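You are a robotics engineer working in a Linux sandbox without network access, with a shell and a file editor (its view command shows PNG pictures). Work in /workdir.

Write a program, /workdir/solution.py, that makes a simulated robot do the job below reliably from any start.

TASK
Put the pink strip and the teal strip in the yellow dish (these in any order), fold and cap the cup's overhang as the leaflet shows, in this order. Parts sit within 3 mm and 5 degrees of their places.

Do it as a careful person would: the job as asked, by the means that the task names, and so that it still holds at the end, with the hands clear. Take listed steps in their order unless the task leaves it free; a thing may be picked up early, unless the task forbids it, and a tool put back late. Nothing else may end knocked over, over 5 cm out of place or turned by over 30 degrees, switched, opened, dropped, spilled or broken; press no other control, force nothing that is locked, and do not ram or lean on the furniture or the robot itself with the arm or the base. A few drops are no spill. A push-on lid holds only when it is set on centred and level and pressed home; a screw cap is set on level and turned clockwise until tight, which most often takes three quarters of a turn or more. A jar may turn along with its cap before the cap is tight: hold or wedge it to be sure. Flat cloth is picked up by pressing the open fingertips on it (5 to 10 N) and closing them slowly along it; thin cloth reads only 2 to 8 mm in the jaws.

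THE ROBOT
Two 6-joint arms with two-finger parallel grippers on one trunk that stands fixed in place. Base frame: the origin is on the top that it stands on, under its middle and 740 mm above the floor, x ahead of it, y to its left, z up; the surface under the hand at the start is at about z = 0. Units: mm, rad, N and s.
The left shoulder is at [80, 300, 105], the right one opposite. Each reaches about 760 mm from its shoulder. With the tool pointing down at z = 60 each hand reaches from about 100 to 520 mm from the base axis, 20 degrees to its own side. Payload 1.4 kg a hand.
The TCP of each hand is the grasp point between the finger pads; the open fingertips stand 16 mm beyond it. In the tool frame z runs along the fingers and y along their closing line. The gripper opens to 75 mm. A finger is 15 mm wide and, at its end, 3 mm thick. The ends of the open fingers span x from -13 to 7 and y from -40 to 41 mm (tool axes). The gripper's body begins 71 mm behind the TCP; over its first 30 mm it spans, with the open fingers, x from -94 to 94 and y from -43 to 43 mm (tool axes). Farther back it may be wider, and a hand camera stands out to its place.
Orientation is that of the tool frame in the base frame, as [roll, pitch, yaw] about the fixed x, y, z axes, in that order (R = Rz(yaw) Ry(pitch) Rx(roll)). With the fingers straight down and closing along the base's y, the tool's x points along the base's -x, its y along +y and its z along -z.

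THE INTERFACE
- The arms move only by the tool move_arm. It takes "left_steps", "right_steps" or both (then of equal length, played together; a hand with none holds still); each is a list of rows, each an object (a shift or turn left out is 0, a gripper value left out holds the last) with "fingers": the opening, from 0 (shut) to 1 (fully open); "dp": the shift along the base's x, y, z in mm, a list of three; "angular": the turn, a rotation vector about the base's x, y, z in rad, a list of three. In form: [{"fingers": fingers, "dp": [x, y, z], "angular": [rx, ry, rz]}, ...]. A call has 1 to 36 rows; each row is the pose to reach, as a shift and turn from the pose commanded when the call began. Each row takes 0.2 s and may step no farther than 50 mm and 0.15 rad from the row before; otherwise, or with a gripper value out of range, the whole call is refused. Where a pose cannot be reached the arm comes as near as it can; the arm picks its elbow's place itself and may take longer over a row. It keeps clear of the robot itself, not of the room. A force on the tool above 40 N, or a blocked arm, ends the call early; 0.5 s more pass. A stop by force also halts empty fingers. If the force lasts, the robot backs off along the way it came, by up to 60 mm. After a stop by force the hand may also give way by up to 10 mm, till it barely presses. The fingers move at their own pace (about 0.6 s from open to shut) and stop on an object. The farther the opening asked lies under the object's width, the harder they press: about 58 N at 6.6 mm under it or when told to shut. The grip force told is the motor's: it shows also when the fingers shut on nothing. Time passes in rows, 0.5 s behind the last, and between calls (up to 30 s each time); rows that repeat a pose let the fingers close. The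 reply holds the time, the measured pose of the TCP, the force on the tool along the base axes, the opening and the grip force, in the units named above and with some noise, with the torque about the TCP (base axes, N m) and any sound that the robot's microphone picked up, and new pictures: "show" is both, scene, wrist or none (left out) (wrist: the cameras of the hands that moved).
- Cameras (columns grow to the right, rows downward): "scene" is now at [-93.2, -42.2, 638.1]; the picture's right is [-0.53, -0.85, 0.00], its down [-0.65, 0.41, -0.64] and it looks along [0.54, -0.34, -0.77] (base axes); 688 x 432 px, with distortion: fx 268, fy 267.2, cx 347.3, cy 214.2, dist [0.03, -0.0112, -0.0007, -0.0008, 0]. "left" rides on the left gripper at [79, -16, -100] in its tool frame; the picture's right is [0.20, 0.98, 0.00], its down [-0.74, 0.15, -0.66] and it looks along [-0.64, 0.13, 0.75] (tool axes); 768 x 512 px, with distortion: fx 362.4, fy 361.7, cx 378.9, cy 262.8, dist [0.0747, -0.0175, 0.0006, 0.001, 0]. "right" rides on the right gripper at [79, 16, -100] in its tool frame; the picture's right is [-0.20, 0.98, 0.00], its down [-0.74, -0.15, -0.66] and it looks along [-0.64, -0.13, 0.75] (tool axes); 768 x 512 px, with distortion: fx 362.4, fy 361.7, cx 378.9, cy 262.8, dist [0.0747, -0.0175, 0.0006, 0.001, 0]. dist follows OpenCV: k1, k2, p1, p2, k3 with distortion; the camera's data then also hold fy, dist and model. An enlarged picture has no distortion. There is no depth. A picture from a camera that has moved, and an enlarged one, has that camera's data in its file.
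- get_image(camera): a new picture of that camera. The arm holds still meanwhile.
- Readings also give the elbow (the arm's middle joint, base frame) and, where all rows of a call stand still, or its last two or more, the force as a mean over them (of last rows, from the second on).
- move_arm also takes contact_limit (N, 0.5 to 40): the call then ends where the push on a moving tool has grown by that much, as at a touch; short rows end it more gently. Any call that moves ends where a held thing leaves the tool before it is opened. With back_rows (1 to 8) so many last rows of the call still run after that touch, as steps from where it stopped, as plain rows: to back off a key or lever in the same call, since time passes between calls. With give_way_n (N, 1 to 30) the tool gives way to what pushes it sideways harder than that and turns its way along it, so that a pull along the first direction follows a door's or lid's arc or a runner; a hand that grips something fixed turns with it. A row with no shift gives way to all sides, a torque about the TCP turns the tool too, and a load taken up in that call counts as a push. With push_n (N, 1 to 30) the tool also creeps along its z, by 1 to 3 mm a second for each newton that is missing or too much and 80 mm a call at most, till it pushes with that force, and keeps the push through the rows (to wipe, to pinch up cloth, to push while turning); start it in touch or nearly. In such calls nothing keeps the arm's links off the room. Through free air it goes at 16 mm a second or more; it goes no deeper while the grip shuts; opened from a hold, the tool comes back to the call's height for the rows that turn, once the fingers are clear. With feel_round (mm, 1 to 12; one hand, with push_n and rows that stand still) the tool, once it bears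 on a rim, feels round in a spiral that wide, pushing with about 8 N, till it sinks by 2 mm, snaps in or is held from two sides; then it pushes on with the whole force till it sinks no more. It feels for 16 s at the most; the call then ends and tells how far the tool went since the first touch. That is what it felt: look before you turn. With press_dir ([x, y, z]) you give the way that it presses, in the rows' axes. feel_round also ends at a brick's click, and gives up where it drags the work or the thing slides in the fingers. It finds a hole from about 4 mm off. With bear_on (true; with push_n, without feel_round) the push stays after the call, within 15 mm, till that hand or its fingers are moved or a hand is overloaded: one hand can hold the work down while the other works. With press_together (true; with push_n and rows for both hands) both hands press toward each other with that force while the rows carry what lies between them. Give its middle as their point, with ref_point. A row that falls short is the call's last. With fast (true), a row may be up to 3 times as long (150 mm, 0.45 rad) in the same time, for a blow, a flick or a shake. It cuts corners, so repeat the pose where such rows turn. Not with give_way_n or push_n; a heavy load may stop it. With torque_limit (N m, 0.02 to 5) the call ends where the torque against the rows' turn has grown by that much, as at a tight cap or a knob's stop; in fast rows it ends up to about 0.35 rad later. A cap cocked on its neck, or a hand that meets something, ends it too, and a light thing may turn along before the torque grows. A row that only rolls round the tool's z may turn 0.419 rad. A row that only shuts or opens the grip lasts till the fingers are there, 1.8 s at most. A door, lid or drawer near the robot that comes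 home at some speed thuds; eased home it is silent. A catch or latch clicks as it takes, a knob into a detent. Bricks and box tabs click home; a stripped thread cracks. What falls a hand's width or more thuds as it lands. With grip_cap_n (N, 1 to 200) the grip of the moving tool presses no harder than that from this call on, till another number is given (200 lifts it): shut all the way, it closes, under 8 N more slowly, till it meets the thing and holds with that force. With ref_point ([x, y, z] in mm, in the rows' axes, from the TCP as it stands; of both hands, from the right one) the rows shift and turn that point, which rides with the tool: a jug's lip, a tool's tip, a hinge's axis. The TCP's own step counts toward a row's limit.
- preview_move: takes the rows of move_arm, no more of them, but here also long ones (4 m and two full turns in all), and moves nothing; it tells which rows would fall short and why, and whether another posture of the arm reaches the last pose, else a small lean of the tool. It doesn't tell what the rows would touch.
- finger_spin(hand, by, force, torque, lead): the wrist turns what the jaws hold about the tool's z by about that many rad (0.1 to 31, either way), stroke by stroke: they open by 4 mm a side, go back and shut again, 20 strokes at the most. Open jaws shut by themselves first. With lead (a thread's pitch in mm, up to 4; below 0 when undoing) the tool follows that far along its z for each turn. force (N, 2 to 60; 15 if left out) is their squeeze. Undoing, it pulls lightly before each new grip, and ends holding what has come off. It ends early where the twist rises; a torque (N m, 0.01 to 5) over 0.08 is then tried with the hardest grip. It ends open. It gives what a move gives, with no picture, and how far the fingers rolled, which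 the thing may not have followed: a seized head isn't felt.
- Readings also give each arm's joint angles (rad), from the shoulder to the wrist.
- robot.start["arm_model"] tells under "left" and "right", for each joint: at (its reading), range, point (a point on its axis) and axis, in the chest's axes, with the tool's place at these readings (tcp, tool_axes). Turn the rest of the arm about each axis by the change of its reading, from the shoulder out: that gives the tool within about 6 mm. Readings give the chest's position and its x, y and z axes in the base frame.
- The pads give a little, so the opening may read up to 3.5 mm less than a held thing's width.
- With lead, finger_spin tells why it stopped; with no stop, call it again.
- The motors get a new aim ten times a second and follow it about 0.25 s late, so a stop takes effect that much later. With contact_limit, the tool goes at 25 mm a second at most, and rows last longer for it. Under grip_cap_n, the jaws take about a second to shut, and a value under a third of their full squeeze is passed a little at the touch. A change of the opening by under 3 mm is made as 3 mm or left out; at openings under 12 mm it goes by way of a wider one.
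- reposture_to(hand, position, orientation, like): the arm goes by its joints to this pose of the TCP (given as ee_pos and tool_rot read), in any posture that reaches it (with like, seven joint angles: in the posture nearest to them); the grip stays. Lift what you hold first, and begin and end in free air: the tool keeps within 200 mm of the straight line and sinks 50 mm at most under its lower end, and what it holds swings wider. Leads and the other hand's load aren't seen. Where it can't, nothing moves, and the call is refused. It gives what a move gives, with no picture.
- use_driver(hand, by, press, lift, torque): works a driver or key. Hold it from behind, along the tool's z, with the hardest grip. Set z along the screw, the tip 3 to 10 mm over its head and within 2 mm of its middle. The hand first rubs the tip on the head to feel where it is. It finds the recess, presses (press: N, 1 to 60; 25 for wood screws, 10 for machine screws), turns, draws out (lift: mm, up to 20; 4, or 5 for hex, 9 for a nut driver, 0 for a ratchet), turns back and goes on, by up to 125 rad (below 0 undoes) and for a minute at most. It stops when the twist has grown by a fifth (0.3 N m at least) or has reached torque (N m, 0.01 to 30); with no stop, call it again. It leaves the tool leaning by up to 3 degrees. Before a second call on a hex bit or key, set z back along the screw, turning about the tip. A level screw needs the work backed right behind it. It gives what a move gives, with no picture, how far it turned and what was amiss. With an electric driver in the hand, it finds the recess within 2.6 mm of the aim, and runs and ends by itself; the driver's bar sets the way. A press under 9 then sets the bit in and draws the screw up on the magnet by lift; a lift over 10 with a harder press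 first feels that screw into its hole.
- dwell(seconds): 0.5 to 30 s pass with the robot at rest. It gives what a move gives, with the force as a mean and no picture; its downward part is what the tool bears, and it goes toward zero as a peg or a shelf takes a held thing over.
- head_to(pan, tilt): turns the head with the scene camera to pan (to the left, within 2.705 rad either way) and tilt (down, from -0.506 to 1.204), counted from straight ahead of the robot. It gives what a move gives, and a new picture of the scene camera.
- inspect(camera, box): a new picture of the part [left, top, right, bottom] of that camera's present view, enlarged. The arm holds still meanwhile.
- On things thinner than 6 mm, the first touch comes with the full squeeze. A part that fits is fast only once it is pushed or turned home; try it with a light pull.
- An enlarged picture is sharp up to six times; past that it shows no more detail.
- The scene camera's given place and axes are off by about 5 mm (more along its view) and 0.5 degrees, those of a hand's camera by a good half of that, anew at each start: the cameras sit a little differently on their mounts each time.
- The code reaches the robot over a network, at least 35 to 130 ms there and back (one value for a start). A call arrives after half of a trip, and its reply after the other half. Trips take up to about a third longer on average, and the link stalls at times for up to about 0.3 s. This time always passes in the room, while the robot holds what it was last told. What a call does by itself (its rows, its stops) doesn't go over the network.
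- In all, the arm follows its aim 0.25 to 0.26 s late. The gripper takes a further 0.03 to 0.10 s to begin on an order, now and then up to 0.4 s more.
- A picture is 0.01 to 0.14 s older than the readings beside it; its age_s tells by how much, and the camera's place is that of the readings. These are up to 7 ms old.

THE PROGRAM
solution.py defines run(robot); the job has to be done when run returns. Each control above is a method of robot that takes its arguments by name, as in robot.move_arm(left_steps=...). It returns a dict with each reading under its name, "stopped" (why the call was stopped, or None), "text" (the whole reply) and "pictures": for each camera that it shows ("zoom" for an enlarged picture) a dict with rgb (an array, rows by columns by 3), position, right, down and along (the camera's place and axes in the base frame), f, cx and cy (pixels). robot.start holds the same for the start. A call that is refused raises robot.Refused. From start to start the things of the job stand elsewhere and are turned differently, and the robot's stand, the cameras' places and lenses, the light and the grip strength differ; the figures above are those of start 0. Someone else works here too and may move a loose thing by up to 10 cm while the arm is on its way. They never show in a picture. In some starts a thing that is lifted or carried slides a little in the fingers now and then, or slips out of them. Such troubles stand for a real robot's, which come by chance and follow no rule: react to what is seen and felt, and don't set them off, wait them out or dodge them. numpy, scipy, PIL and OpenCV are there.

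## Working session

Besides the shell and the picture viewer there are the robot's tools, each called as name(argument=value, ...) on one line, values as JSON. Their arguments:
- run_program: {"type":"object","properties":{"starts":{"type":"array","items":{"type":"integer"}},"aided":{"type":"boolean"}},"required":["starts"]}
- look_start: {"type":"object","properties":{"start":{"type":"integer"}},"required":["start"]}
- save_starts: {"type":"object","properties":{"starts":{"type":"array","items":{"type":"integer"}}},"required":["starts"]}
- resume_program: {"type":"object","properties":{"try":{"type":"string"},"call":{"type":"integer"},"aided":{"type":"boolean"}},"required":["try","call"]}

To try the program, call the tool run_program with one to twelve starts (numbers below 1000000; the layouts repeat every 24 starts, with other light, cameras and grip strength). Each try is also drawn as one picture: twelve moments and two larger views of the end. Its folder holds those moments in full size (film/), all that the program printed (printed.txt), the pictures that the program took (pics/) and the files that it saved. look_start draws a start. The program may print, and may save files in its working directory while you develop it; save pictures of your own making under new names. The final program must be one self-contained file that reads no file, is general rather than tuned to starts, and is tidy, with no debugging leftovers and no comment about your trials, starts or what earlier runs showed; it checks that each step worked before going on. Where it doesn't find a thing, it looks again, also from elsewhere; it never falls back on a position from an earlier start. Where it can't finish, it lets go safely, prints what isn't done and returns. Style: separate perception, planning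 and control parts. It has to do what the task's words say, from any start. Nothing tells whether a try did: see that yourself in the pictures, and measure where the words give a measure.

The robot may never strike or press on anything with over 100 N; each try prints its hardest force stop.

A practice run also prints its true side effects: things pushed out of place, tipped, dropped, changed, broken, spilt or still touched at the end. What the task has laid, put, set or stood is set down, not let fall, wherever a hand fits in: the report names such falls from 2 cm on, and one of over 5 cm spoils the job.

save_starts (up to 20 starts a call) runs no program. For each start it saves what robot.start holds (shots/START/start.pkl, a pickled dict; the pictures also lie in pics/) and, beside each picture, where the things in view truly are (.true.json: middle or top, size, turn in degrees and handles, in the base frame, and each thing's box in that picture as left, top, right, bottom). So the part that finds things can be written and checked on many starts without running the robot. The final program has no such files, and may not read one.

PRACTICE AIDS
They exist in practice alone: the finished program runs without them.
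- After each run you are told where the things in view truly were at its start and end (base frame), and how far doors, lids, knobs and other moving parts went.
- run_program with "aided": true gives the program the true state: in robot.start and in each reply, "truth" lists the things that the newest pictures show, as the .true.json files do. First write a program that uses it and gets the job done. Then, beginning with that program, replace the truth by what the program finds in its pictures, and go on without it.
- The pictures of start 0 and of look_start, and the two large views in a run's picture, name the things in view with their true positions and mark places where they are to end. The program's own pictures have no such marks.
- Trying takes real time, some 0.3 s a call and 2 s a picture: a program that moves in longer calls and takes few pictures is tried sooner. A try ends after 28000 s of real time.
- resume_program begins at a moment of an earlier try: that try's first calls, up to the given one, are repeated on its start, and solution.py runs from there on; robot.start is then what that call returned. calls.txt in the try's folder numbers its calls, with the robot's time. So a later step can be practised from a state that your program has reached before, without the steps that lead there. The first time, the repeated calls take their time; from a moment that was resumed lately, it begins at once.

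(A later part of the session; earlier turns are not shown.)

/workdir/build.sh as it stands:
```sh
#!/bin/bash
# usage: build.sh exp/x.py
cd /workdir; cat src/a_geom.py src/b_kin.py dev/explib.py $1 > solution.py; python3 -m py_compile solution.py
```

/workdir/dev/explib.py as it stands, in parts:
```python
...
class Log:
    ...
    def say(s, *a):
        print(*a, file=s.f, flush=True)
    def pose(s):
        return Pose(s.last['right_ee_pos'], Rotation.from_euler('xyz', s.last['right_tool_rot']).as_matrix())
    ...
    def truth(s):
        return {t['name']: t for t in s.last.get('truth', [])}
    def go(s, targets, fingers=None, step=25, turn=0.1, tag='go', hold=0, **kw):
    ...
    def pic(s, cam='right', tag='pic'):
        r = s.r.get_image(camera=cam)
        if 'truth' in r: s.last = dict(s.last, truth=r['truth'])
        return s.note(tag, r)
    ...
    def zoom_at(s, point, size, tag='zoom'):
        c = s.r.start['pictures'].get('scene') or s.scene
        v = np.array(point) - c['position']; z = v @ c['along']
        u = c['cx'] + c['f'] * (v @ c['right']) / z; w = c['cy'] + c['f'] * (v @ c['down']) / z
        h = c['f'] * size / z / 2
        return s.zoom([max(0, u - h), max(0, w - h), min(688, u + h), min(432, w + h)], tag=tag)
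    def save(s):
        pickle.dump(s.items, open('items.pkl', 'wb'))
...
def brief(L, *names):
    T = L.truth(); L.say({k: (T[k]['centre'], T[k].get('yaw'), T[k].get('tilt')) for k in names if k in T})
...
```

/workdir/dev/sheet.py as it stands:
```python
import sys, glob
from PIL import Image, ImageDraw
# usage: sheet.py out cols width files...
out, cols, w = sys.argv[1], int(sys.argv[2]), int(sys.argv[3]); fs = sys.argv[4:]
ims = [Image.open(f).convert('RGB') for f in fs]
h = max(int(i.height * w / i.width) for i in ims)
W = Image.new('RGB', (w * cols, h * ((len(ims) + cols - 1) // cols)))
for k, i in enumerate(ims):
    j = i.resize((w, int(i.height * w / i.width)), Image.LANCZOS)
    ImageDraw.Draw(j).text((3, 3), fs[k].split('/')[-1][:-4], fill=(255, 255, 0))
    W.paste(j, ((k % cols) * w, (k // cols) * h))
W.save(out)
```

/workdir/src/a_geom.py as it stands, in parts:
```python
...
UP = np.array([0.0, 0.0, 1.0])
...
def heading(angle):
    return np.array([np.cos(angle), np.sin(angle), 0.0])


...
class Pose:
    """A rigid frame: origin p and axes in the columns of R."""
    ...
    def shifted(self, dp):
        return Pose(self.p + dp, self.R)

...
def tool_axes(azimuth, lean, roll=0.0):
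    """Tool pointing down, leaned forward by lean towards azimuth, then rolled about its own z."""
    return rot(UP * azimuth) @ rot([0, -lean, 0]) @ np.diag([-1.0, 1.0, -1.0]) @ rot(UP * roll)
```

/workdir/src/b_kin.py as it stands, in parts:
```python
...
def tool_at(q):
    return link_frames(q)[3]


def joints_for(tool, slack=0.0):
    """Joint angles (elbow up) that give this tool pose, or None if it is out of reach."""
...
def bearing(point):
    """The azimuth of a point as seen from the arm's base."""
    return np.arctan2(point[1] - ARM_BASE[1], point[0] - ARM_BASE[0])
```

View /workdir/view/a.png

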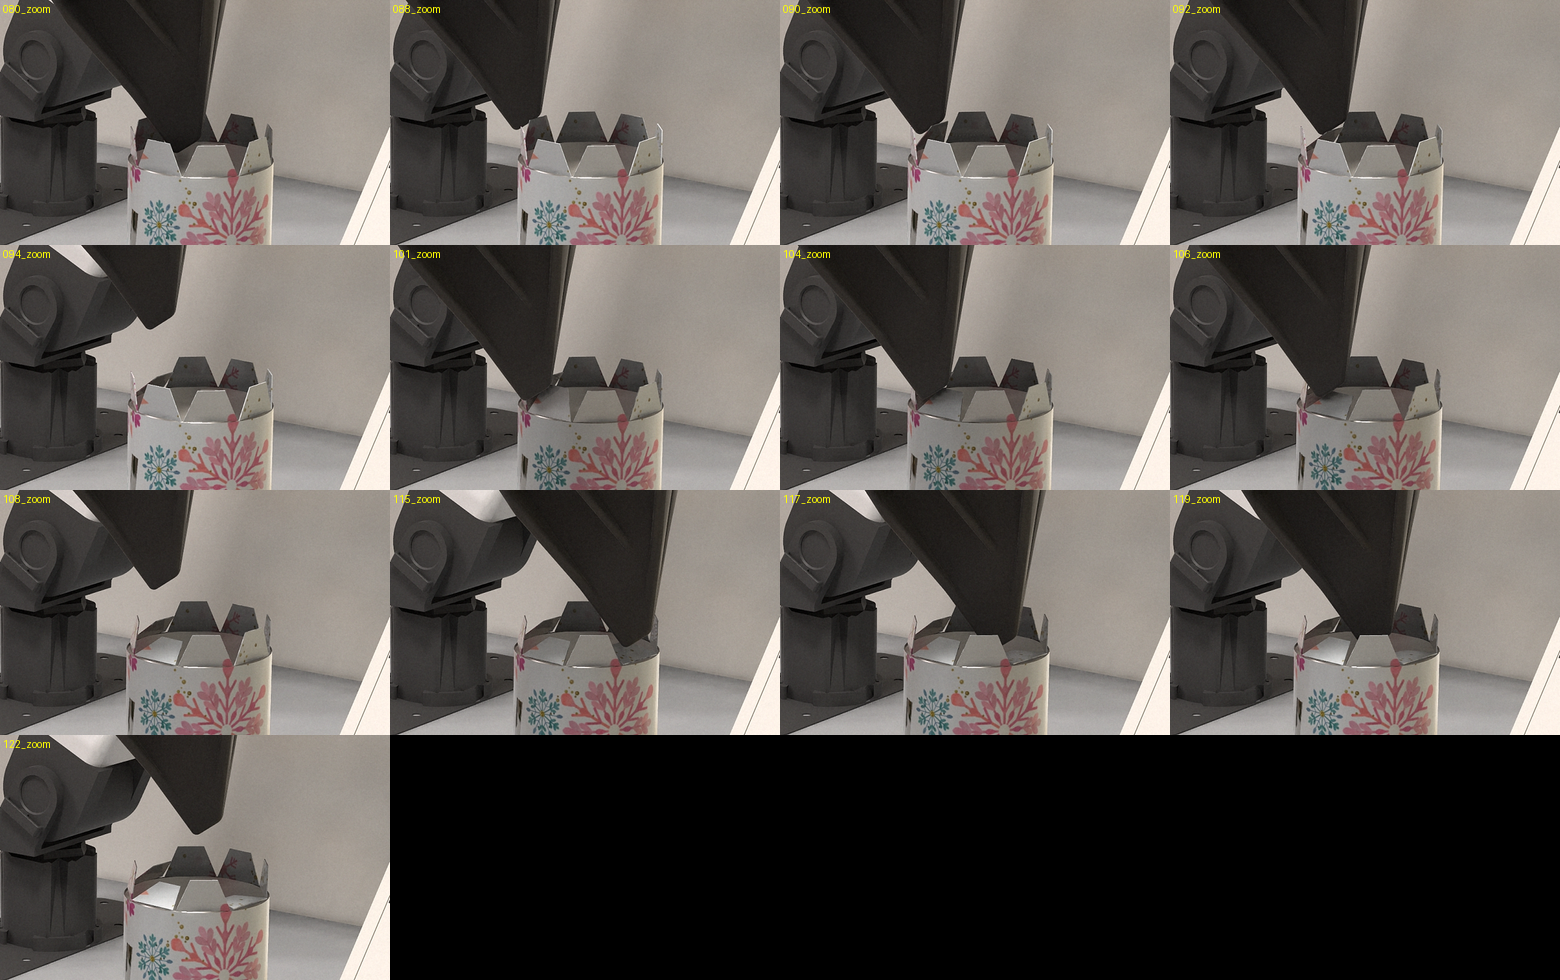

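```bash
cd /workdir
cat > /tmp/r.py <<'E'
exec(open('/workdir/src/a_geom.py').read()); exec(open('/workdir/src/b_kin.py').read())
D=np.radians
for roll in (0,90,-90):
  for lean in (20,30,40,45,50,55,60,65,70):
    best=None
    for x in range(500,900,2):
        p=np.array([x,-280,20.0 if roll else 10]); ok=False
        for da in np.radians(np.arange(-10,11,2)):
            R=tool_axes(bearing(p)+da,D(lean),D(roll))
            if joints_for(Pose(p-R@[0 if roll else 3,0,16],R)) is not None: ok=True;break
        if ok: best=x
    print(roll,lean,best)
for x,y in ((428,-175),(526,-62),(430,-62),(526,-175)):
  for z in (205,225,245,265):
    print(x,y,z,[l for l in range(0,90,3) if joints_for(Pose([x,y,z],tool_axes(bearing([x,y]),D(l)))) is not None][:1])
E
python3 /tmp/r.py
cat > exp/e7.py <<'E'
DQ = np.array([0, 0, 0, 0, 0, D(-4.3)])
def rd(P): return tool_at(joints_for(P, 0.2) - DQ)
def tabs(L):
    o = 'first second third fourth fifth sixth seventh eighth'.split(); T = L.truth()
    L.say('   tabs', [T.get(k + ' vinyl tab', {}).get('now') for k in o], T.get('slim cup', {}).get('centre'), T.get('slim cup', {}).get('yaw'), T.get('purple cup peg', {}).get('centre'))
def run(robot):
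    r0 = robot.get_image(camera='scene'); sc = r0['pictures']['scene']; robot.start = robot.dwell(seconds=0.5); robot.start['pictures'] = {}
    L = Log(robot); L.scene = sc
    try:
        peg = np.array([475, -160, 0.]); b = bearing(peg); R = tool_axes(b, D(35))
        tip = lambda p: rd(Pose(np.array(p) - R @ [6.5, 0, 16], R))
        zt = 195.2
        L.go(tip(peg + UP * (zt + 20)), step=10)
        for k in (0, 2, 4, 6, 1, 3, 5, 7):
            u = heading(np.arctan2(2, -25) + k * np.pi / 4)
            P = lambda r, h: tip(peg + u * r + UP * (zt + h))
            L.go([P(42, 18), P(42, 7)], step=12)
            L.go([P(30, 6), P(20, 2), P(18.5, -2), P(17, -2), P(17, 18)], step=4, show='wrist'); tabs(L)
        L.zoom_at(peg + [0, 0, 200], 90)
        L.go(rd(Pose([480, -290, 230], tool_axes(0, D(45)))))
        L.go(rd(Pose([660, -280, 110], tool_axes(0, D(40)))), fingers=1, show='both'); brief(L, 'gold foot cap', 'small pine board', 'yellow dish')
        cap = np.array([755, -275, 20.])
        R = tool_axes(D(0), D(55), D(90)); tip = lambda p: rd(Pose(np.array(p) - R @ [0, 0, 16], R))
        L.go(tip(cap + [-40, 0, 80]), fingers=0)
        L.go(tip(cap + [0, 0, 25]), show='both')
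        L.go(L.cmd.shifted([0, 0, -35]), step=3, contact_limit=10, show='wrist'); brief(L, 'gold foot cap', 'small pine board', 'yellow dish')
        L.zoom_at(cap, 200)
        for i in range(4):
            L.go(L.cmd.shifted([-25, 0, -2 if i == 0 else 0]), step=5, show='wrist'); brief(L, 'gold foot cap', 'small pine board', 'yellow dish')
        L.go(L.cmd.shifted([0, 0, 40]), show='wrist'); brief(L, 'gold foot cap', 'small pine board', 'yellow dish')
    finally:
        L.save()
E
./build.sh exp/e7.py
```

```text
0 20 612
0 30 660
0 40 706
0 45 728
0 50 750
0 55 770
0 60 788
0 65 804
0 70 818
90 20 664
90 30 710
90 40 752
90 45 772
90 50 790
90 55 806
90 60 820
90 65 832
90 70 840
-90 20 664
-90 30 710
-90 40 752
-90 45 772
-90 50 790
-90 55 806
-90 60 820
-90 65 832
-90 70 840
428 -175 205 [18]
428 -175 225 [21]
428 -175 245 [24]
428 -175 265 [27]
526 -62 205 [36]
526 -62 225 [39]
526 -62 245 [42]
526 -62 265 [45]
430 -62 205 [21]
430 -62 225 [27]
430 -62 245 [30]
430 -62 265 [33]
526 -175 205 [27]
526 -175 225 [33]
526 -175 245 [36]
526 -175 265 [39]
```

resume_program(try="010_start12", call=58, aided=true)

```text
start 12: the program ran to its end; ended at 145 s after 31 calls; force stops 0; side effects: teal strip was let fall 4 cm into its place; picture: runs/012_start12/film.png
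truly, at the start (base frame, mm): pink strip middle [266.0, -208.0, 84.0], turned -20.0 degrees; dish top [675.0, -120.0, 12.0], turned 12.0 degrees; teal strip middle [281.0, -179.0, 82.0], turned 174.0 degrees; purple cup peg middle [475.0, -161.0, 91.0], turned -93.0 degrees; slim cup middle [267.0, -195.0, 50.0], turned -103.0 degrees; gold foot cap middle [755.0, -275.0, 14.0], turned 90.0 degrees; fifth vinyl tab middle [350.0, -224.0, 73.0], turned to -4.0 degrees (shut 90.0, open 0.0); sixth vinyl tab middle [347.0, -237.0, 60.0], turned to -4.0 degrees (shut 90.0, open 0.0); fourth vinyl tab middle [354.0, -205.0, 73.0], turned to -4.0 degrees (shut 90.0, open 0.0); seventh vinyl tab middle [347.0, -237.0, 41.0], turned to -4.0 degrees (shut 90.0, open 0.0); third vinyl tab middle [357.0, -192.0, 60.0], turned to -4.0 degrees (shut 90.0, open 0.0); eighth vinyl tab middle [350.0, -224.0, 27.0], turned to -4.0 degrees (shut 90.0, open 0.0); second vinyl tab middle [357.0, -192.0, 41.0], turned to -4.0 degrees (shut 90.0, open 0.0); first vinyl tab middle [354.0, -205.0, 27.0], turned to -4.0 degrees (shut 90.0, open 0.0); wooden cup rest middle [272.0, -196.0, 23.0], turned -13.0 degrees; leaflet middle [585.0, 144.0, 133.0], turned -15.0 degrees
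truly, at the end (base frame, mm): dish top [675.0, -120.0, 12.0], turned 12.0 degrees; teal strip middle [161.0, -87.0, 3.0], turned -166.0 degrees; purple cup peg middle [475.0, -161.0, 91.0], turned -93.0 degrees; slim cup middle [475.0, -162.0, 113.0], turned -70.0 degrees; gold foot cap middle [745.0, -277.0, 14.0], turned 90.0 degrees; small pine board middle [684.0, -165.0, 4.0], turned 12.0 degrees; yellow dish middle [675.0, -120.0, 23.0], turned 12.0 degrees; eighth vinyl tab middle [495.0, -163.0, 196.0], turned to 90.0 degrees (shut 90.0, open 0.0); leaflet middle [585.0, 144.0, 133.0], turned -15.0 degrees; second vinyl tab middle [476.0, -139.0, 200.0], turned to 28.5 degrees (shut 90.0, open 0.0); third vinyl tab middle [460.0, -145.0, 200.0], turned to 32.0 degrees (shut 90.0, open 0.0); wooden cup rest middle [273.0, -193.0, 23.0], turned -13.0 degrees
truly, parts that move: fifth vinyl tab turns from 90 (shut) to 0 (open) degrees: -4 at the start, -4 to 90 on the way, 90 at the end; sixth vinyl tab turns from 90 (shut) to 0 (open) degrees: -4 at the start, -4 to 90 on the way, 90 at the end; fourth vinyl tab turns from 90 (shut) to 0 (open) degrees: -4 at the start, -4 to 90 on the way, 90 at the end; seventh vinyl tab turns from 90 (shut) to 0 (open) degrees: -4 at the start, -4 to 90 on the way, 90 at the end; third vinyl tab turns from 90 (shut) to 0 (open) degrees: -4 at the start, -4 to 32 on the way, 32 at the end; eighth vinyl tab turns from 90 (shut) to 0 (open) degrees: -4 at the start, -4 to 90 on the way, 90 at the end; second vinyl tab turns from 90 (shut) to 0 (open) degrees: -4 at the start, -4 to 28.5 on the way, 28.5 at the end; first vinyl tab turns from 90 (shut) to 0 (open) degrees: -4 at the start, -4 to 48.4 on the way, 48.4 at the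 end
```

```bash
cd /workdir; cut -c1-190 runs/012_start12/log.txt; python3 dev/sheet.py view/a.png 3 520 $(ls runs/012_start12/pics/*.png | tail -12); tail -3 runs/012_start12/calls.txt
```

```text
1 go t 82.7 p [ 469.6 -158.   232.2] err [-0.8  0.1  0.1] [-0.   0.1  0.1] F [-3.6, -0.8, -3.2] w 0.0 40.9  
2 go t 84.3 p [ 427.  -155.7  217.7] err [-1.5 -1.  -1.4] [-0.2  0.4  0.3] F [3.5, 1.9, 2.9] w 0.0 41.0  
3 go t 87.8 p [ 452.9 -156.2  229.9] err [-0.5  0.5 -0.2] [0.  0.1 0.1] F [-3.4, -0.3, -3.0] w 0.0 40.9  heard: click
   tabs [-4.0, -4.0, -4.0, 90.0, -4.0, -4.0, -4.0, -4.0] [475.0, -160.0, 113.0] -71.0 [475.0, -161.0, 91.0]
4 go t 89.5 p [ 465.4 -201.   216.9] err [-1.6 -1.1 -2.2] [-0.3  0.5 -0. ] F [3.7, 1.5, 3.7] w 0.0 40.3  
5 go t 93.0 p [ 468.8 -176.9  230.1] err [-0.2 -1.9 -0. ] [-0.6 -0.2  0.1] F [-2.1, -1.8, -2.4] w 0.0 40.9  heard: click
   tabs [-4.0, -4.0, -4.0, 90.0, -4.0, 90.0, -4.0, -4.0] [475.0, -160.0, 113.0] -71.0 [475.0, -161.0, 91.0]
6 go t 94.6 p [ 511.5 -163.5  218.8] err [-0.8 -2.1 -0.3] [-0.5  0.2  0.2] F [8.3, 2.4, 5.0] w 0.0 41.0  
7 go t 98.4 p [ 488.4 -160.7  230.1] err [ 1.1 -1.3 -0. ] [-0.3  0.   0.2] F [-7.4, -2.5, -5.5] w 0.0 40.7  heard: click
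   tabs [-4.0, -4.0, -4.0, 90.0, -4.0, 90.0, -4.0, 90.0] [475.0, -160.0, 113.0] -71.0 [475.0, -161.0, 91.0]
8 go t 100.0 p [ 472.6 -117.   219.2] err [-1.1 -0.8  0.1] [-0.2  0.5  0.3] F [4.9, 2.0, 2.3] w 0.0 40.8  
9 go t 103.6 p [ 471.4 -140.5  230.3] err [-0.3  0.6  0.2] [0.3 0.2 0.1] F [-2.6, -0.2, -2.3] w 0.0 40.6  
   tabs [-4.0, 28.5, -4.0, 90.0, -4.0, 90.0, -4.0, 90.0] [475.0, -162.0, 113.0] -71.0 [475.0, -161.0, 91.0]
10 go t 105.4 p [ 437.6 -186.   218.1] err [-0.8 -0.7 -1. ] [-0.3  0.3 -0. ] F [3.2, 1.1, 2.5] w 0.0 40.9  
11 go t 109.2 p [ 456.6 -170.3  230.1] err [-0.8 -1.2 -0. ] [-0.2 -0.1  0.2] F [-2.0, -1.6, -3.5] w 0.0 40.6  heard: click
   tabs [-4.0, 28.5, -4.0, 90.0, 90.0, 90.0, -4.0, 90.0] [476.0, -161.0, 113.0] -70.0 [475.0, -161.0, 91.0]
12 go t 110.8 p [ 497.  -191.8  216.7] err [-0.6 -1.8 -2.4] [-0.3  0.5 -0.1] F [4.5, 1.3, 2.5] w 0.0 40.8  
13 go t 114.4 p [ 481.1 -172.3  230.7] err [-0.3 -1.3  0.6] [-0.4 -0.1  0.1] F [-4.4, -1.9, -3.7] w 0.0 40.8  heard: click
   tabs [-4.0, 28.5, -4.0, 90.0, 90.0, 90.0, 90.0, 90.0] [475.0, -160.0, 113.0] -70.0 [475.0, -161.0, 91.0]
14 go t 116.0 p [ 502.4 -131.2  218.4] err [ 0.  -0.4 -0.7] [-0.2  0.5  0.3] F [5.1, 1.7, 2.6] w 0.0 40.9  
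15 go t 119.6 p [ 483.4 -146.5  230.8] err [0.1 0.5 0.7] [0.  0.1 0.1] F [-4.5, -0.5, -4.3] w 0.0 40.8  
   tabs [48.4, 28.5, -4.0, 90.0, 90.0, 90.0, 90.0, 90.0] [474.0, -161.0, 113.0] -69.0 [475.0, -161.0, 91.0]
16 go t 121.2 p [ 442.4 -127.6  219.8] err [-0.8 -1.5  0.7] [-0.2  0.4  0.3] F [5.7, 3.0, 4.7] w 0.0 40.7  
17 go t 124.8 p [ 458.9 -145.1  230.8] err [-0.5  0.   0.7] [0.2 0.1 0.2] F [-3.7, -1.4, -2.2] w 0.0 40.2  
   tabs [48.4, 28.5, 32.0, 90.0, 90.0, 90.0, 90.0, 90.0] [475.0, -162.0, 113.0] -70.0 [475.0, -161.0, 91.0]
19 go t 126.7 p [ 478.8 -288.5  229.6] err [-1.3 -1.8 -0.5] [0.  0.6 0.2] F [4.1, 0.8, 3.4] w 0.0 40.6  
20 go t 129.2 p [ 660.3 -278.5  110.7] err [ 0.2 -1.8  0.6] [-0.   0.1  0.4] F [-10.3, -1.3, -3.6] w 74.7 0.0  
{'gold foot cap': ([755.0, -275.0, 14.0], 90.0, 15), 'small pine board': ([684.0, -165.0, 4.0], 12.0, 0), 'yellow dish': ([675.0, -120.0, 23.0], 12.0, 0)}
21 go t 133.0 p [ 702.8 -276.   109.6] err [-1.  -0.9 -2.3] [-0.   0.4  0.3] F [3.7, -1.0, 0.3] w 0.0 41.7  
22 go t 134.2 p [ 743.7 -274.1   56.8] err [-0.1  1.  -0.1] [-0.1  0.1  0.4] F [-9.4, 0.2, 1.3] w 0.0 42.0  
23 go t 137.2 p [ 746.5 -275.3   36.3] err [ 2.7 -0.2 14.4] [ 0.1 -1.5  0.4] F [3.1, -1.0, -1.1] w 0.0 41.8 stopped in row 12 (right hand): the force on the tool changed by as much as was as
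{'gold foot cap': ([755.0, -274.0, 14.0], 91.0, 0), 'small pine board': ([684.0, -165.0, 4.0], 12.0, 0), 'yellow dish': ([675.0, -120.0, 23.0], 12.0, 0)}
25 go t 139.1 p [ 720.8 -275.4   35.9] err [-0.7 -0.1  1.6] [ 0.   0.6 -0.1] F [5.0, 0.3, -0.7] w 0.0 42.0  
{'gold foot cap': ([748.0, -274.0, 14.0], 91.0, 0), 'small pine board': ([684.0, -165.0, 4.0], 12.0, 0), 'yellow dish': ([675.0, -120.0, 23.0], 12.0, 0)}
26 go t 140.7 p [ 693.6 -274.7   31. ] err [-2.9  0.6 -3.3] [ 0.1  1.5 -0.1] F [5.2, 0.4, -0.9] w 0.0 41.1  
{'gold foot cap': ([745.0, -277.0, 14.0], 90.0, 15), 'small pine board': ([684.0, -165.0, 4.0], 12.0, 0), 'yellow dish': ([675.0, -120.0, 23.0], 12.0, 0)}
27 go t 142.3 p [ 668.8 -276.2   31.8] err [-2.7 -0.9 -2.5] [ 0.   1.7 -0.3] F [3.9, -0.1, -1.2] w 0.0 42.1  
{'gold foot cap': ([745.0, -277.0, 14.0], 90.0, 15), 'small pine board': ([684.0, -165.0, 4.0], 12.0, 0), 'yellow dish': ([675.0, -120.0, 23.0], 12.0, 0)}
28 go t 143.9 p [ 643.3 -276.3   31. ] err [-3.2 -1.  -3.3] [ 0.1  1.8 -0.3] F [3.8, 0.5, -1.2] w 0.0 41.2  
{'gold foot cap': ([745.0, -277.0, 14.0], 90.0, 15), 'small pine board': ([684.0, -165.0, 4.0], 12.0, 0), 'yellow dish': ([675.0, -120.0, 23.0], 12.0, 0)}
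29 go t 144.9 p [ 643.5 -276.    71.6] err [-3.  -0.7 -2.7] [-0.   1.5 -0.2] F [0.5, -0.3, -4.3] w 0.0 41.5  
{'gold foot cap': ([745.0, -277.0, 14.0], 90.0, 15), 'small pine board': ([684.0, -165.0, 4.0], 12.0, 0), 'yellow dish': ([675.0, -120.0, 23.0], 12.0, 0)}
87 142.3 s move_arm
88 143.9 s move_arm
89 144.9 s move_arm
```

View /workdir/view/a.png

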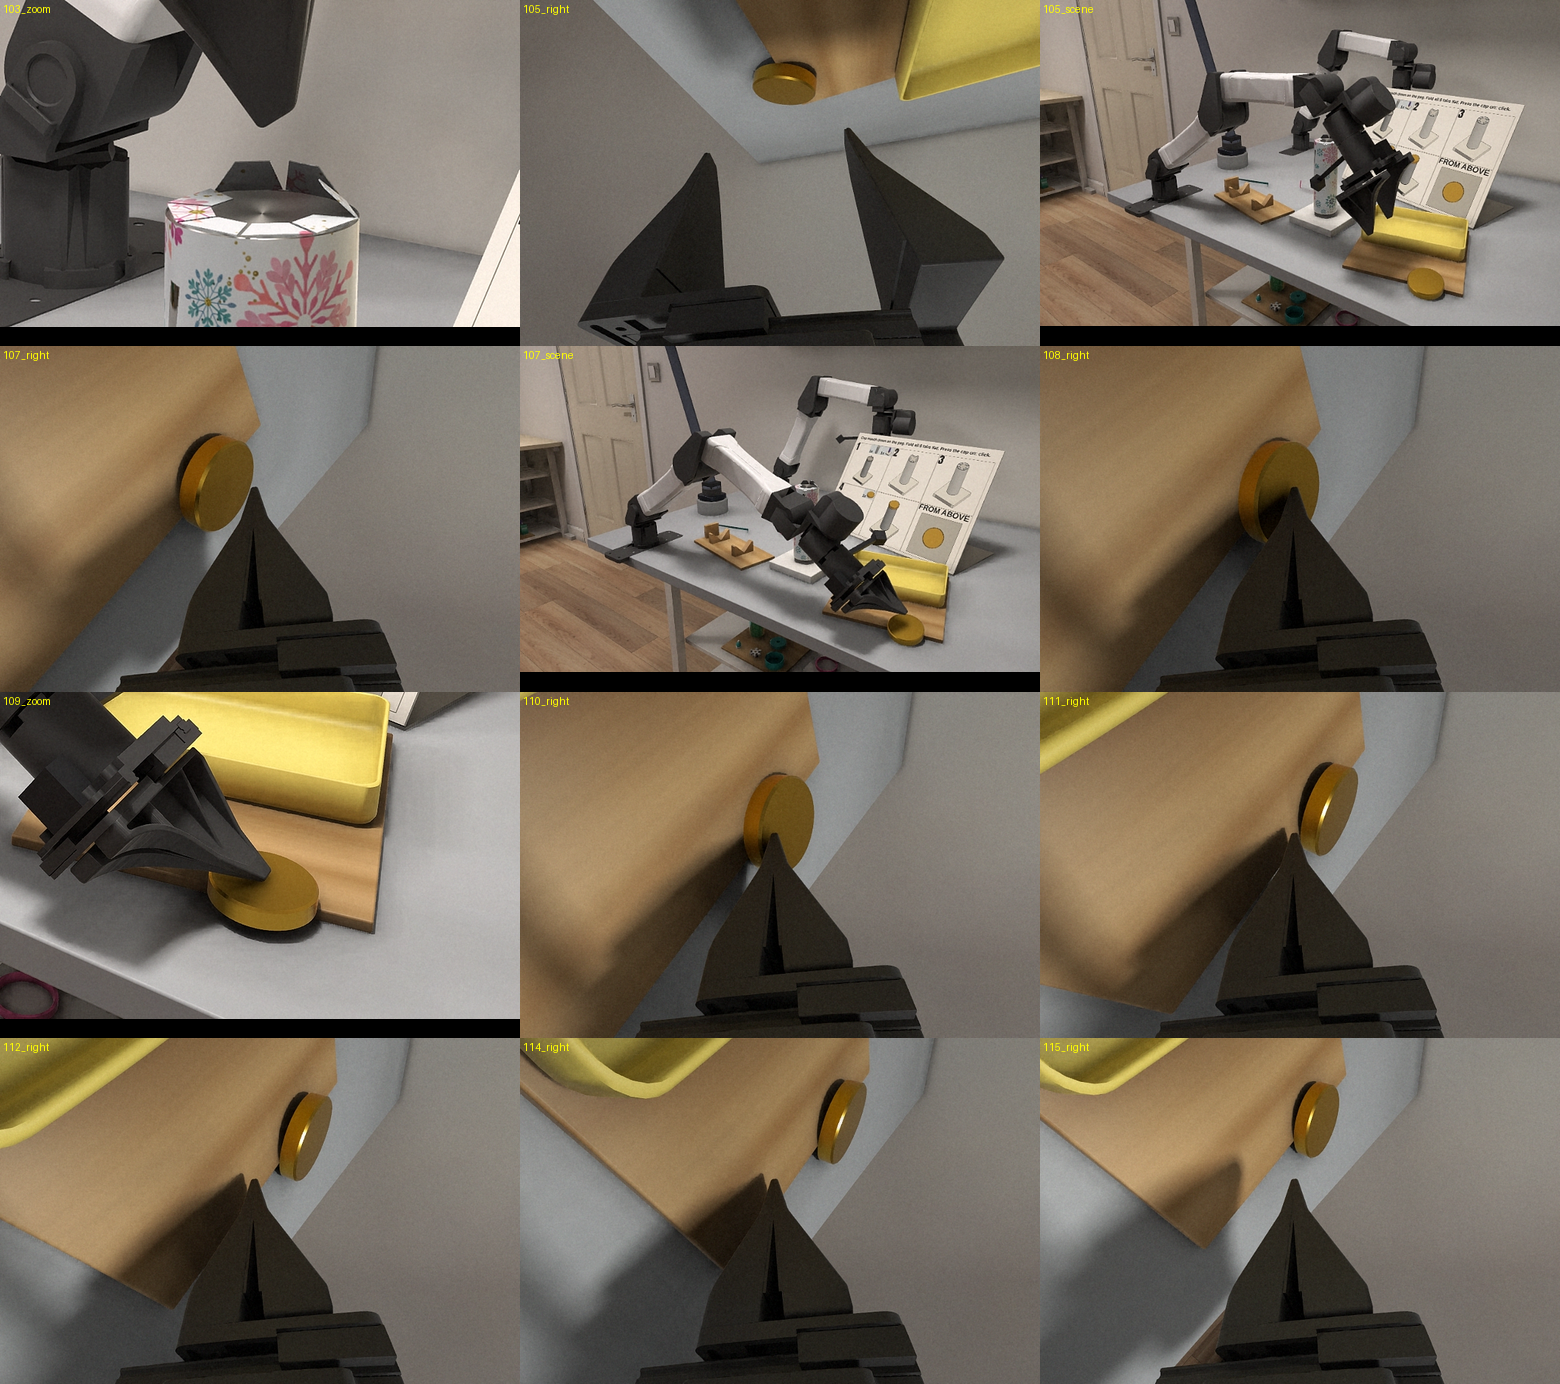

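```bash
cd /workdir; sed -n 78,90p runs/012_start12/calls.txt
cat > exp/e8.py <<'E'
DQ = np.array([0, 0, 0, 0, 0, D(-4.3)])
def rd(P): return tool_at(joints_for(P, 0.2) - DQ)
def run(robot):
    r0 = robot.get_image(camera='scene'); sc = r0['pictures']['scene']; robot.start = robot.dwell(seconds=0.5); robot.start['pictures'] = {}
    L = Log(robot); L.scene = sc
    try:
        for roll, lean, push, d in ((90, 55, 4, [-25, 15, 0]), (90, 55, 9, [-25, 0, 0]), (0, 50, 4, [-25, 0, 0]), (45, 55, 4, [-25, 0, 0]), (90, 65, 2, [-25, 0, 0])):
            L.pic('scene'); cap = np.array(L.truth()['gold foot cap']['centre']) + [0, 0, 6]
            R = tool_axes(D(0), D(lean), D(roll)); tip = lambda p: rd(Pose(np.array(p) - R @ [0, 0, 16], R))
            L.say('---', roll, lean, push)
            L.go(tip(cap + [0, 0, 40]), fingers=0)
            L.go(tip(cap + [0, 0, 12]))
            L.go(L.cmd, hold=6, push_n=push, press_dir=[0, 0, -1], show='wrist'); brief(L, 'gold foot cap', 'small pine board')
            L.cmd = L.pose()
            L.go(L.cmd.shifted(d), step=3, push_n=push, press_dir=[0, 0, -1], show='wrist'); brief(L, 'gold foot cap', 'small pine board')
            L.cmd = L.pose()
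            L.go(L.cmd.shifted([0, 0, 40]))
    finally:
        L.save()
E
./build.sh exp/e8.py
```

```text
78 124.9 s inspect
79 126.7 s move_arm
80 129.2 s move_arm
81 133.0 s move_arm
82 134.2 s move_arm
83 137.2 s move_arm
84 137.3 s inspect
85 139.1 s move_arm
86 140.7 s move_arm
87 142.3 s move_arm
88 143.9 s move_arm
89 144.9 s move_arm
```

resume_program(try="012_start12", call=82, aided=true)

```text
start 12: the program crashed; ended at 150 s after 15 calls; force stops 0; side effects: af board is still touched; teal strip was let fall 4 cm into its place; picture: runs/013_start12/film.png
truly, at the start (base frame, mm): pink strip middle [266.0, -208.0, 84.0], turned -20.0 degrees; dish top [675.0, -120.0, 12.0], turned 12.0 degrees; teal strip middle [281.0, -179.0, 82.0], turned 174.0 degrees; purple cup peg middle [475.0, -161.0, 91.0], turned -93.0 degrees; slim cup middle [267.0, -195.0, 50.0], turned -103.0 degrees; gold foot cap middle [755.0, -275.0, 14.0], turned 90.0 degrees; fifth vinyl tab middle [350.0, -224.0, 73.0], turned to -4.0 degrees (shut 90.0, open 0.0); sixth vinyl tab middle [347.0, -237.0, 60.0], turned to -4.0 degrees (shut 90.0, open 0.0); fourth vinyl tab middle [354.0, -205.0, 73.0], turned to -4.0 degrees (shut 90.0, open 0.0); seventh vinyl tab middle [347.0, -237.0, 41.0], turned to -4.0 degrees (shut 90.0, open 0.0); third vinyl tab middle [357.0, -192.0, 60.0], turned to -4.0 degrees (shut 90.0, open 0.0); eighth vinyl tab middle [350.0, -224.0, 27.0], turned to -4.0 degrees (shut 90.0, open 0.0); second vinyl tab middle [357.0, -192.0, 41.0], turned to -4.0 degrees (shut 90.0, open 0.0); first vinyl tab middle [354.0, -205.0, 27.0], turned to -4.0 degrees (shut 90.0, open 0.0); wooden cup rest middle [272.0, -196.0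, 23.0], turned -13.0 degrees; leaflet middle [585.0, 144.0, 133.0], turned -15.0 degrees
truly, at the end (base frame, mm): dish top [675.0, -120.0, 12.0], turned 12.0 degrees; teal strip middle [161.0, -87.0, 3.0], turned -166.0 degrees; purple cup peg middle [475.0, -161.0, 91.0], turned -93.0 degrees; slim cup middle [475.0, -162.0, 113.0], turned -70.0 degrees; gold foot cap middle [744.0, -272.0, 14.0], turned 90.0 degrees; small pine board middle [684.0, -164.0, 4.0], turned 12.0 degrees; yellow dish middle [675.0, -120.0, 23.0], turned 12.0 degrees; leaflet middle [585.0, 144.0, 133.0], turned -15.0 degrees; eighth vinyl tab middle [495.0, -163.0, 196.0], turned to 90.0 degrees (shut 90.0, open 0.0); seventh vinyl tab middle [489.0, -177.0, 196.0], turned to 90.0 degrees (shut 90.0, open 0.0); sixth vinyl tab middle [474.0, -182.0, 196.0], turned to 90.0 degrees (shut 90.0, open 0.0); second vinyl tab middle [476.0, -139.0, 200.0], turned to 28.5 degrees (shut 90.0, open 0.0); third vinyl tab middle [460.0, -145.0, 200.0], turned to 32.0 degrees (shut 90.0, open 0.0); wooden cup rest middle [273.0, -193.0, 23.0], turned -13.0 degrees
truly, parts that move: fifth vinyl tab turns from 90 (shut) to 0 (open) degrees: -4 at the start, -4 to 90 on the way, 90 at the end; sixth vinyl tab turns from 90 (shut) to 0 (open) degrees: -4 at the start, -4 to 90 on the way, 90 at the end; fourth vinyl tab turns from 90 (shut) to 0 (open) degrees: -4 at the start, -4 to 90 on the way, 90 at the end; seventh vinyl tab turns from 90 (shut) to 0 (open) degrees: -4 at the start, -4 to 90 on the way, 90 at the end; third vinyl tab turns from 90 (shut) to 0 (open) degrees: -4 at the start, -4 to 32 on the way, 32 at the end; eighth vinyl tab turns from 90 (shut) to 0 (open) degrees: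 -4 at the start, -4 to 90 on the way, 90 at the end; second vinyl tab turns from 90 (shut) to 0 (open) degrees: -4 at the start, -4 to 28.5 on the way, 28.5 at the end; first vinyl tab turns from 90 (shut) to 0 (open) degrees: -4 at the start, -4 to 48.4 on the way, 48.4 at the end
Traceback (most recent call last):
  File "solution.py", line 201, in run
    L.go(tip(cap + [0, 0, 40]), fingers=0)
         ~~~^^^^^^^^^^^^^^^^^^
  File "solution.py", line 199, in <lambda>
    R = tool_axes(D(0), D(lean), D(roll)); tip = lambda p: rd(Pose(np.array(p) - R @ [0, 0, 16], R))
                                                           ~~^^^^^^^^^^^^^^^^^^^^^^^^^^^^^^^^^^^^^^^
  File "solution.py", line 192, in rd
    def rd(P): return tool_at(joints_for(P, 0.2) - DQ)
                              ~~~~~~~~~~~~~~~~~~~^~~~
TypeError: unsupported operand type(s) for -: 'NoneType' and 'float'
```

```bash
cd /workdir; cut -c1-330 runs/013_start12/log.txt
```

```text
--- 90 55 4
2 go t 136.3 p [ 745.1 -275.    69.6] err [ 1.3  0.1 -2.3] [ 0.1 -0.3  0.2] F [0.8, -0.2, -2.3] w 0.0 41.8  
3 go t 137.3 p [ 745.  -275.1   44.5] err [1.2 0.  0.6] [ 0.1 -0.3  0.2] F [1.9, -0.5, 2.3] w 0.0 41.9  
4 go t 139.2 p [ 748.7 -275.1   34.2] err [ 4.9  0.  -9.7] [ 0.3 -2.2  0. ] F [0.5, -0.5, 3.6] w 0.0 41.5  
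{'gold foot cap': ([755.0, -274.0, 14.0], 90.0, 1), 'small pine board': ([684.0, -165.0, 4.0], 12.0, 0)}
5 go t 141.8 p [ 737.5 -265.2   31.1] err [13.8 -5.1 -3.1] [ 0.5 -5.7 -1.5] F [2.4, -1.6, 5.3] w 0.0 42.1  
{'gold foot cap': ([755.0, -273.0, 14.0], 90.0, 0), 'small pine board': ([684.0, -164.0, 4.0], 12.0, 0)}
6 go t 142.8 p [ 720.5 -261.7   36.9] err [-17.    3.5 -34.2] [-0.2  7.2  0.4] F [0.2, -0.2, -2.0] w 0.0 41.8  
--- 90 55 9
8 go t 143.9 p [ 719.5 -266.6   38.4] err [-18.3   5.5 -33.5] [-0.5  7.6  1.1] F [-10.7, 0.5, -0.5] w 0.0 41.6  
9 go t 144.9 p [ 731.3 -265.2   33. ] err [ -6.5   6.9 -10.9] [-0.   3.   1.2] F [-3.3, 0.2, 6.1] w 0.0 40.9  
10 go t 146.9 p [ 735.4 -264.2   31.4] err [ -2.4   7.9 -12.5] [0.4 1.4 1.4] F [-2.4, -0.7, 8.3] w 0.0 41.8  
{'gold foot cap': ([750.0, -272.0, 14.0], 90.0, 0), 'small pine board': ([684.0, -164.0, 4.0], 12.0, 0)}
11 go t 149.3 p [ 723.  -264.6   28.4] err [12.6 -0.4 -3. ] [ 0.6 -4.7 -0.6] F [4.7, -0.6, 7.7] w 0.0 41.8  
{'gold foot cap': ([749.0, -272.0, 14.0], 90.0, 0), 'small pine board': ([684.0, -164.0, 4.0], 12.0, 0)}
12 go t 150.3 p [ 697.2 -266.1   25. ] err [-25.8  -1.5 -43.4] [-0.9 10.   0.3] F [7.8, -0.5, -2.4] w 0.0 41.7  
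--- 0 50 4
```

```bash
cd /workdir
cat > exp/e8.py <<'E'
DQ = np.array([0, 0, 0, 0, 0, D(-4.3)])
def rd(P): return tool_at(joints_for(P, 0.2) - DQ)
def run(robot):
    r0 = robot.get_image(camera='scene'); sc = r0['pictures']['scene']; robot.start = robot.dwell(seconds=0.5); robot.start['pictures'] = {}
    L = Log(robot); L.scene = sc
    try:
        for roll, lean, deep, fing, d in ((0, 54, 10, 0, [-25, 12, 0]), (0, 54, 20, 0, [-35, 0, 0]), (0, 52, 10, .15, [-25, 0, 0]), (20, 55, 10, 0, [-25, 0, 0]), (45, 55, 10, 0, [-25, 0, 0]), (90, 50, 10, 0, [-25, 0, 0]), (90, 50, 4, 0, [-25, 0, 0])):
            L.pic('scene'); cap = np.array(L.truth()['gold foot cap']['centre']) + [0, 5, 6]
            R = tool_axes(D(0), D(lean), D(roll)); tip = lambda p: rd(Pose(np.array(p) - R @ [6.5 * (roll < 80), 0, 16], R))
            L.say('---', roll, lean, deep, fing)
            L.go(tip(cap + [-20, 0, 30]), fingers=fing)
            L.go(tip(cap + [0, 0, 8]))
            L.go(tip(cap + [0, 0, -deep]), step=4, show='wrist'); brief(L, 'gold foot cap', 'small pine board')
            L.zoom_at(cap + [-50, 0, 0], 260)
            L.go(L.cmd.shifted(d), step=3, show='wrist'); brief(L, 'gold foot cap', 'small pine board')
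            L.go(L.cmd.shifted([0, 0, 40]))
    finally:
        L.save()
E
./build.sh exp/e8.py
```

```text
(no output)
```

resume_program(try="012_start12", call=82, aided=true)

```text
start 12: the program ran to its end; ended at 191 s after 51 calls; force stops 0; side effects: teal strip was let fall 4 cm into its place; picture: runs/014_start12/film.png
truly, at the start (base frame, mm): pink strip middle [266.0, -208.0, 84.0], turned -20.0 degrees; dish top [675.0, -120.0, 12.0], turned 12.0 degrees; teal strip middle [281.0, -179.0, 82.0], turned 174.0 degrees; purple cup peg middle [475.0, -161.0, 91.0], turned -93.0 degrees; slim cup middle [267.0, -195.0, 50.0], turned -103.0 degrees; gold foot cap middle [755.0, -275.0, 14.0], turned 90.0 degrees; fifth vinyl tab middle [350.0, -224.0, 73.0], turned to -4.0 degrees (shut 90.0, open 0.0); sixth vinyl tab middle [347.0, -237.0, 60.0], turned to -4.0 degrees (shut 90.0, open 0.0); fourth vinyl tab middle [354.0, -205.0, 73.0], turned to -4.0 degrees (shut 90.0, open 0.0); seventh vinyl tab middle [347.0, -237.0, 41.0], turned to -4.0 degrees (shut 90.0, open 0.0); third vinyl tab middle [357.0, -192.0, 60.0], turned to -4.0 degrees (shut 90.0, open 0.0); eighth vinyl tab middle [350.0, -224.0, 27.0], turned to -4.0 degrees (shut 90.0, open 0.0); second vinyl tab middle [357.0, -192.0, 41.0], turned to -4.0 degrees (shut 90.0, open 0.0); first vinyl tab middle [354.0, -205.0, 27.0], turned to -4.0 degrees (shut 90.0, open 0.0); wooden cup rest middle [272.0, -196.0, 23.0], turned -13.0 degrees; leaflet middle [585.0, 144.0, 133.0], turned -15.0 degrees
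truly, at the end (base frame, mm): dish top [656.0, -129.0, 12.0], turned 7.0 degrees; teal strip middle [161.0, -87.0, 3.0], turned -166.0 degrees; purple cup peg middle [475.0, -161.0, 91.0], turned -93.0 degrees; slim cup middle [475.0, -162.0, 113.0], turned -70.0 degrees; gold foot cap middle [727.0, -295.0, 12.0], turned 104.0 degrees; small pine board middle [662.0, -174.0, 4.0], turned 7.0 degrees; yellow dish middle [656.0, -129.0, 23.0], turned 7.0 degrees; leaflet middle [585.0, 144.0, 133.0], turned -15.0 degrees; wooden cup rest middle [273.0, -193.0, 23.0], turned -13.0 degrees
truly, parts that move: fifth vinyl tab turns from 90 (shut) to 0 (open) degrees: -4 at the start, -4 to -4 on the way, -4 at the end; sixth vinyl tab turns from 90 (shut) to 0 (open) degrees: -4 at the start, -4 to 90 on the way, 90 at the end; fourth vinyl tab turns from 90 (shut) to 0 (open) degrees: -4 at the start, -4 to -4 on the way, -4 at the end; seventh vinyl tab turns from 90 (shut) to 0 (open) degrees: -4 at the start, -4 to 90 on the way, 90 at the end; third vinyl tab turns from 90 (shut) to 0 (open) degrees: -4 at the start, -4 to 32 on the way, 32 at the end; eighth vinyl tab turns from 90 (shut) to 0 (open) degrees: -4 at the start, -4 to 90 on the way, 90 at the end; second vinyl tab turns from 90 (shut) to 0 (open) degrees: -4 at the start, -4 to 28.5 on the way, 28.5 at the end; first vinyl tab turns from 90 (shut) to 0 (open) degrees: -4 at the start, -4 to -4 on the way, -4 at the end
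```

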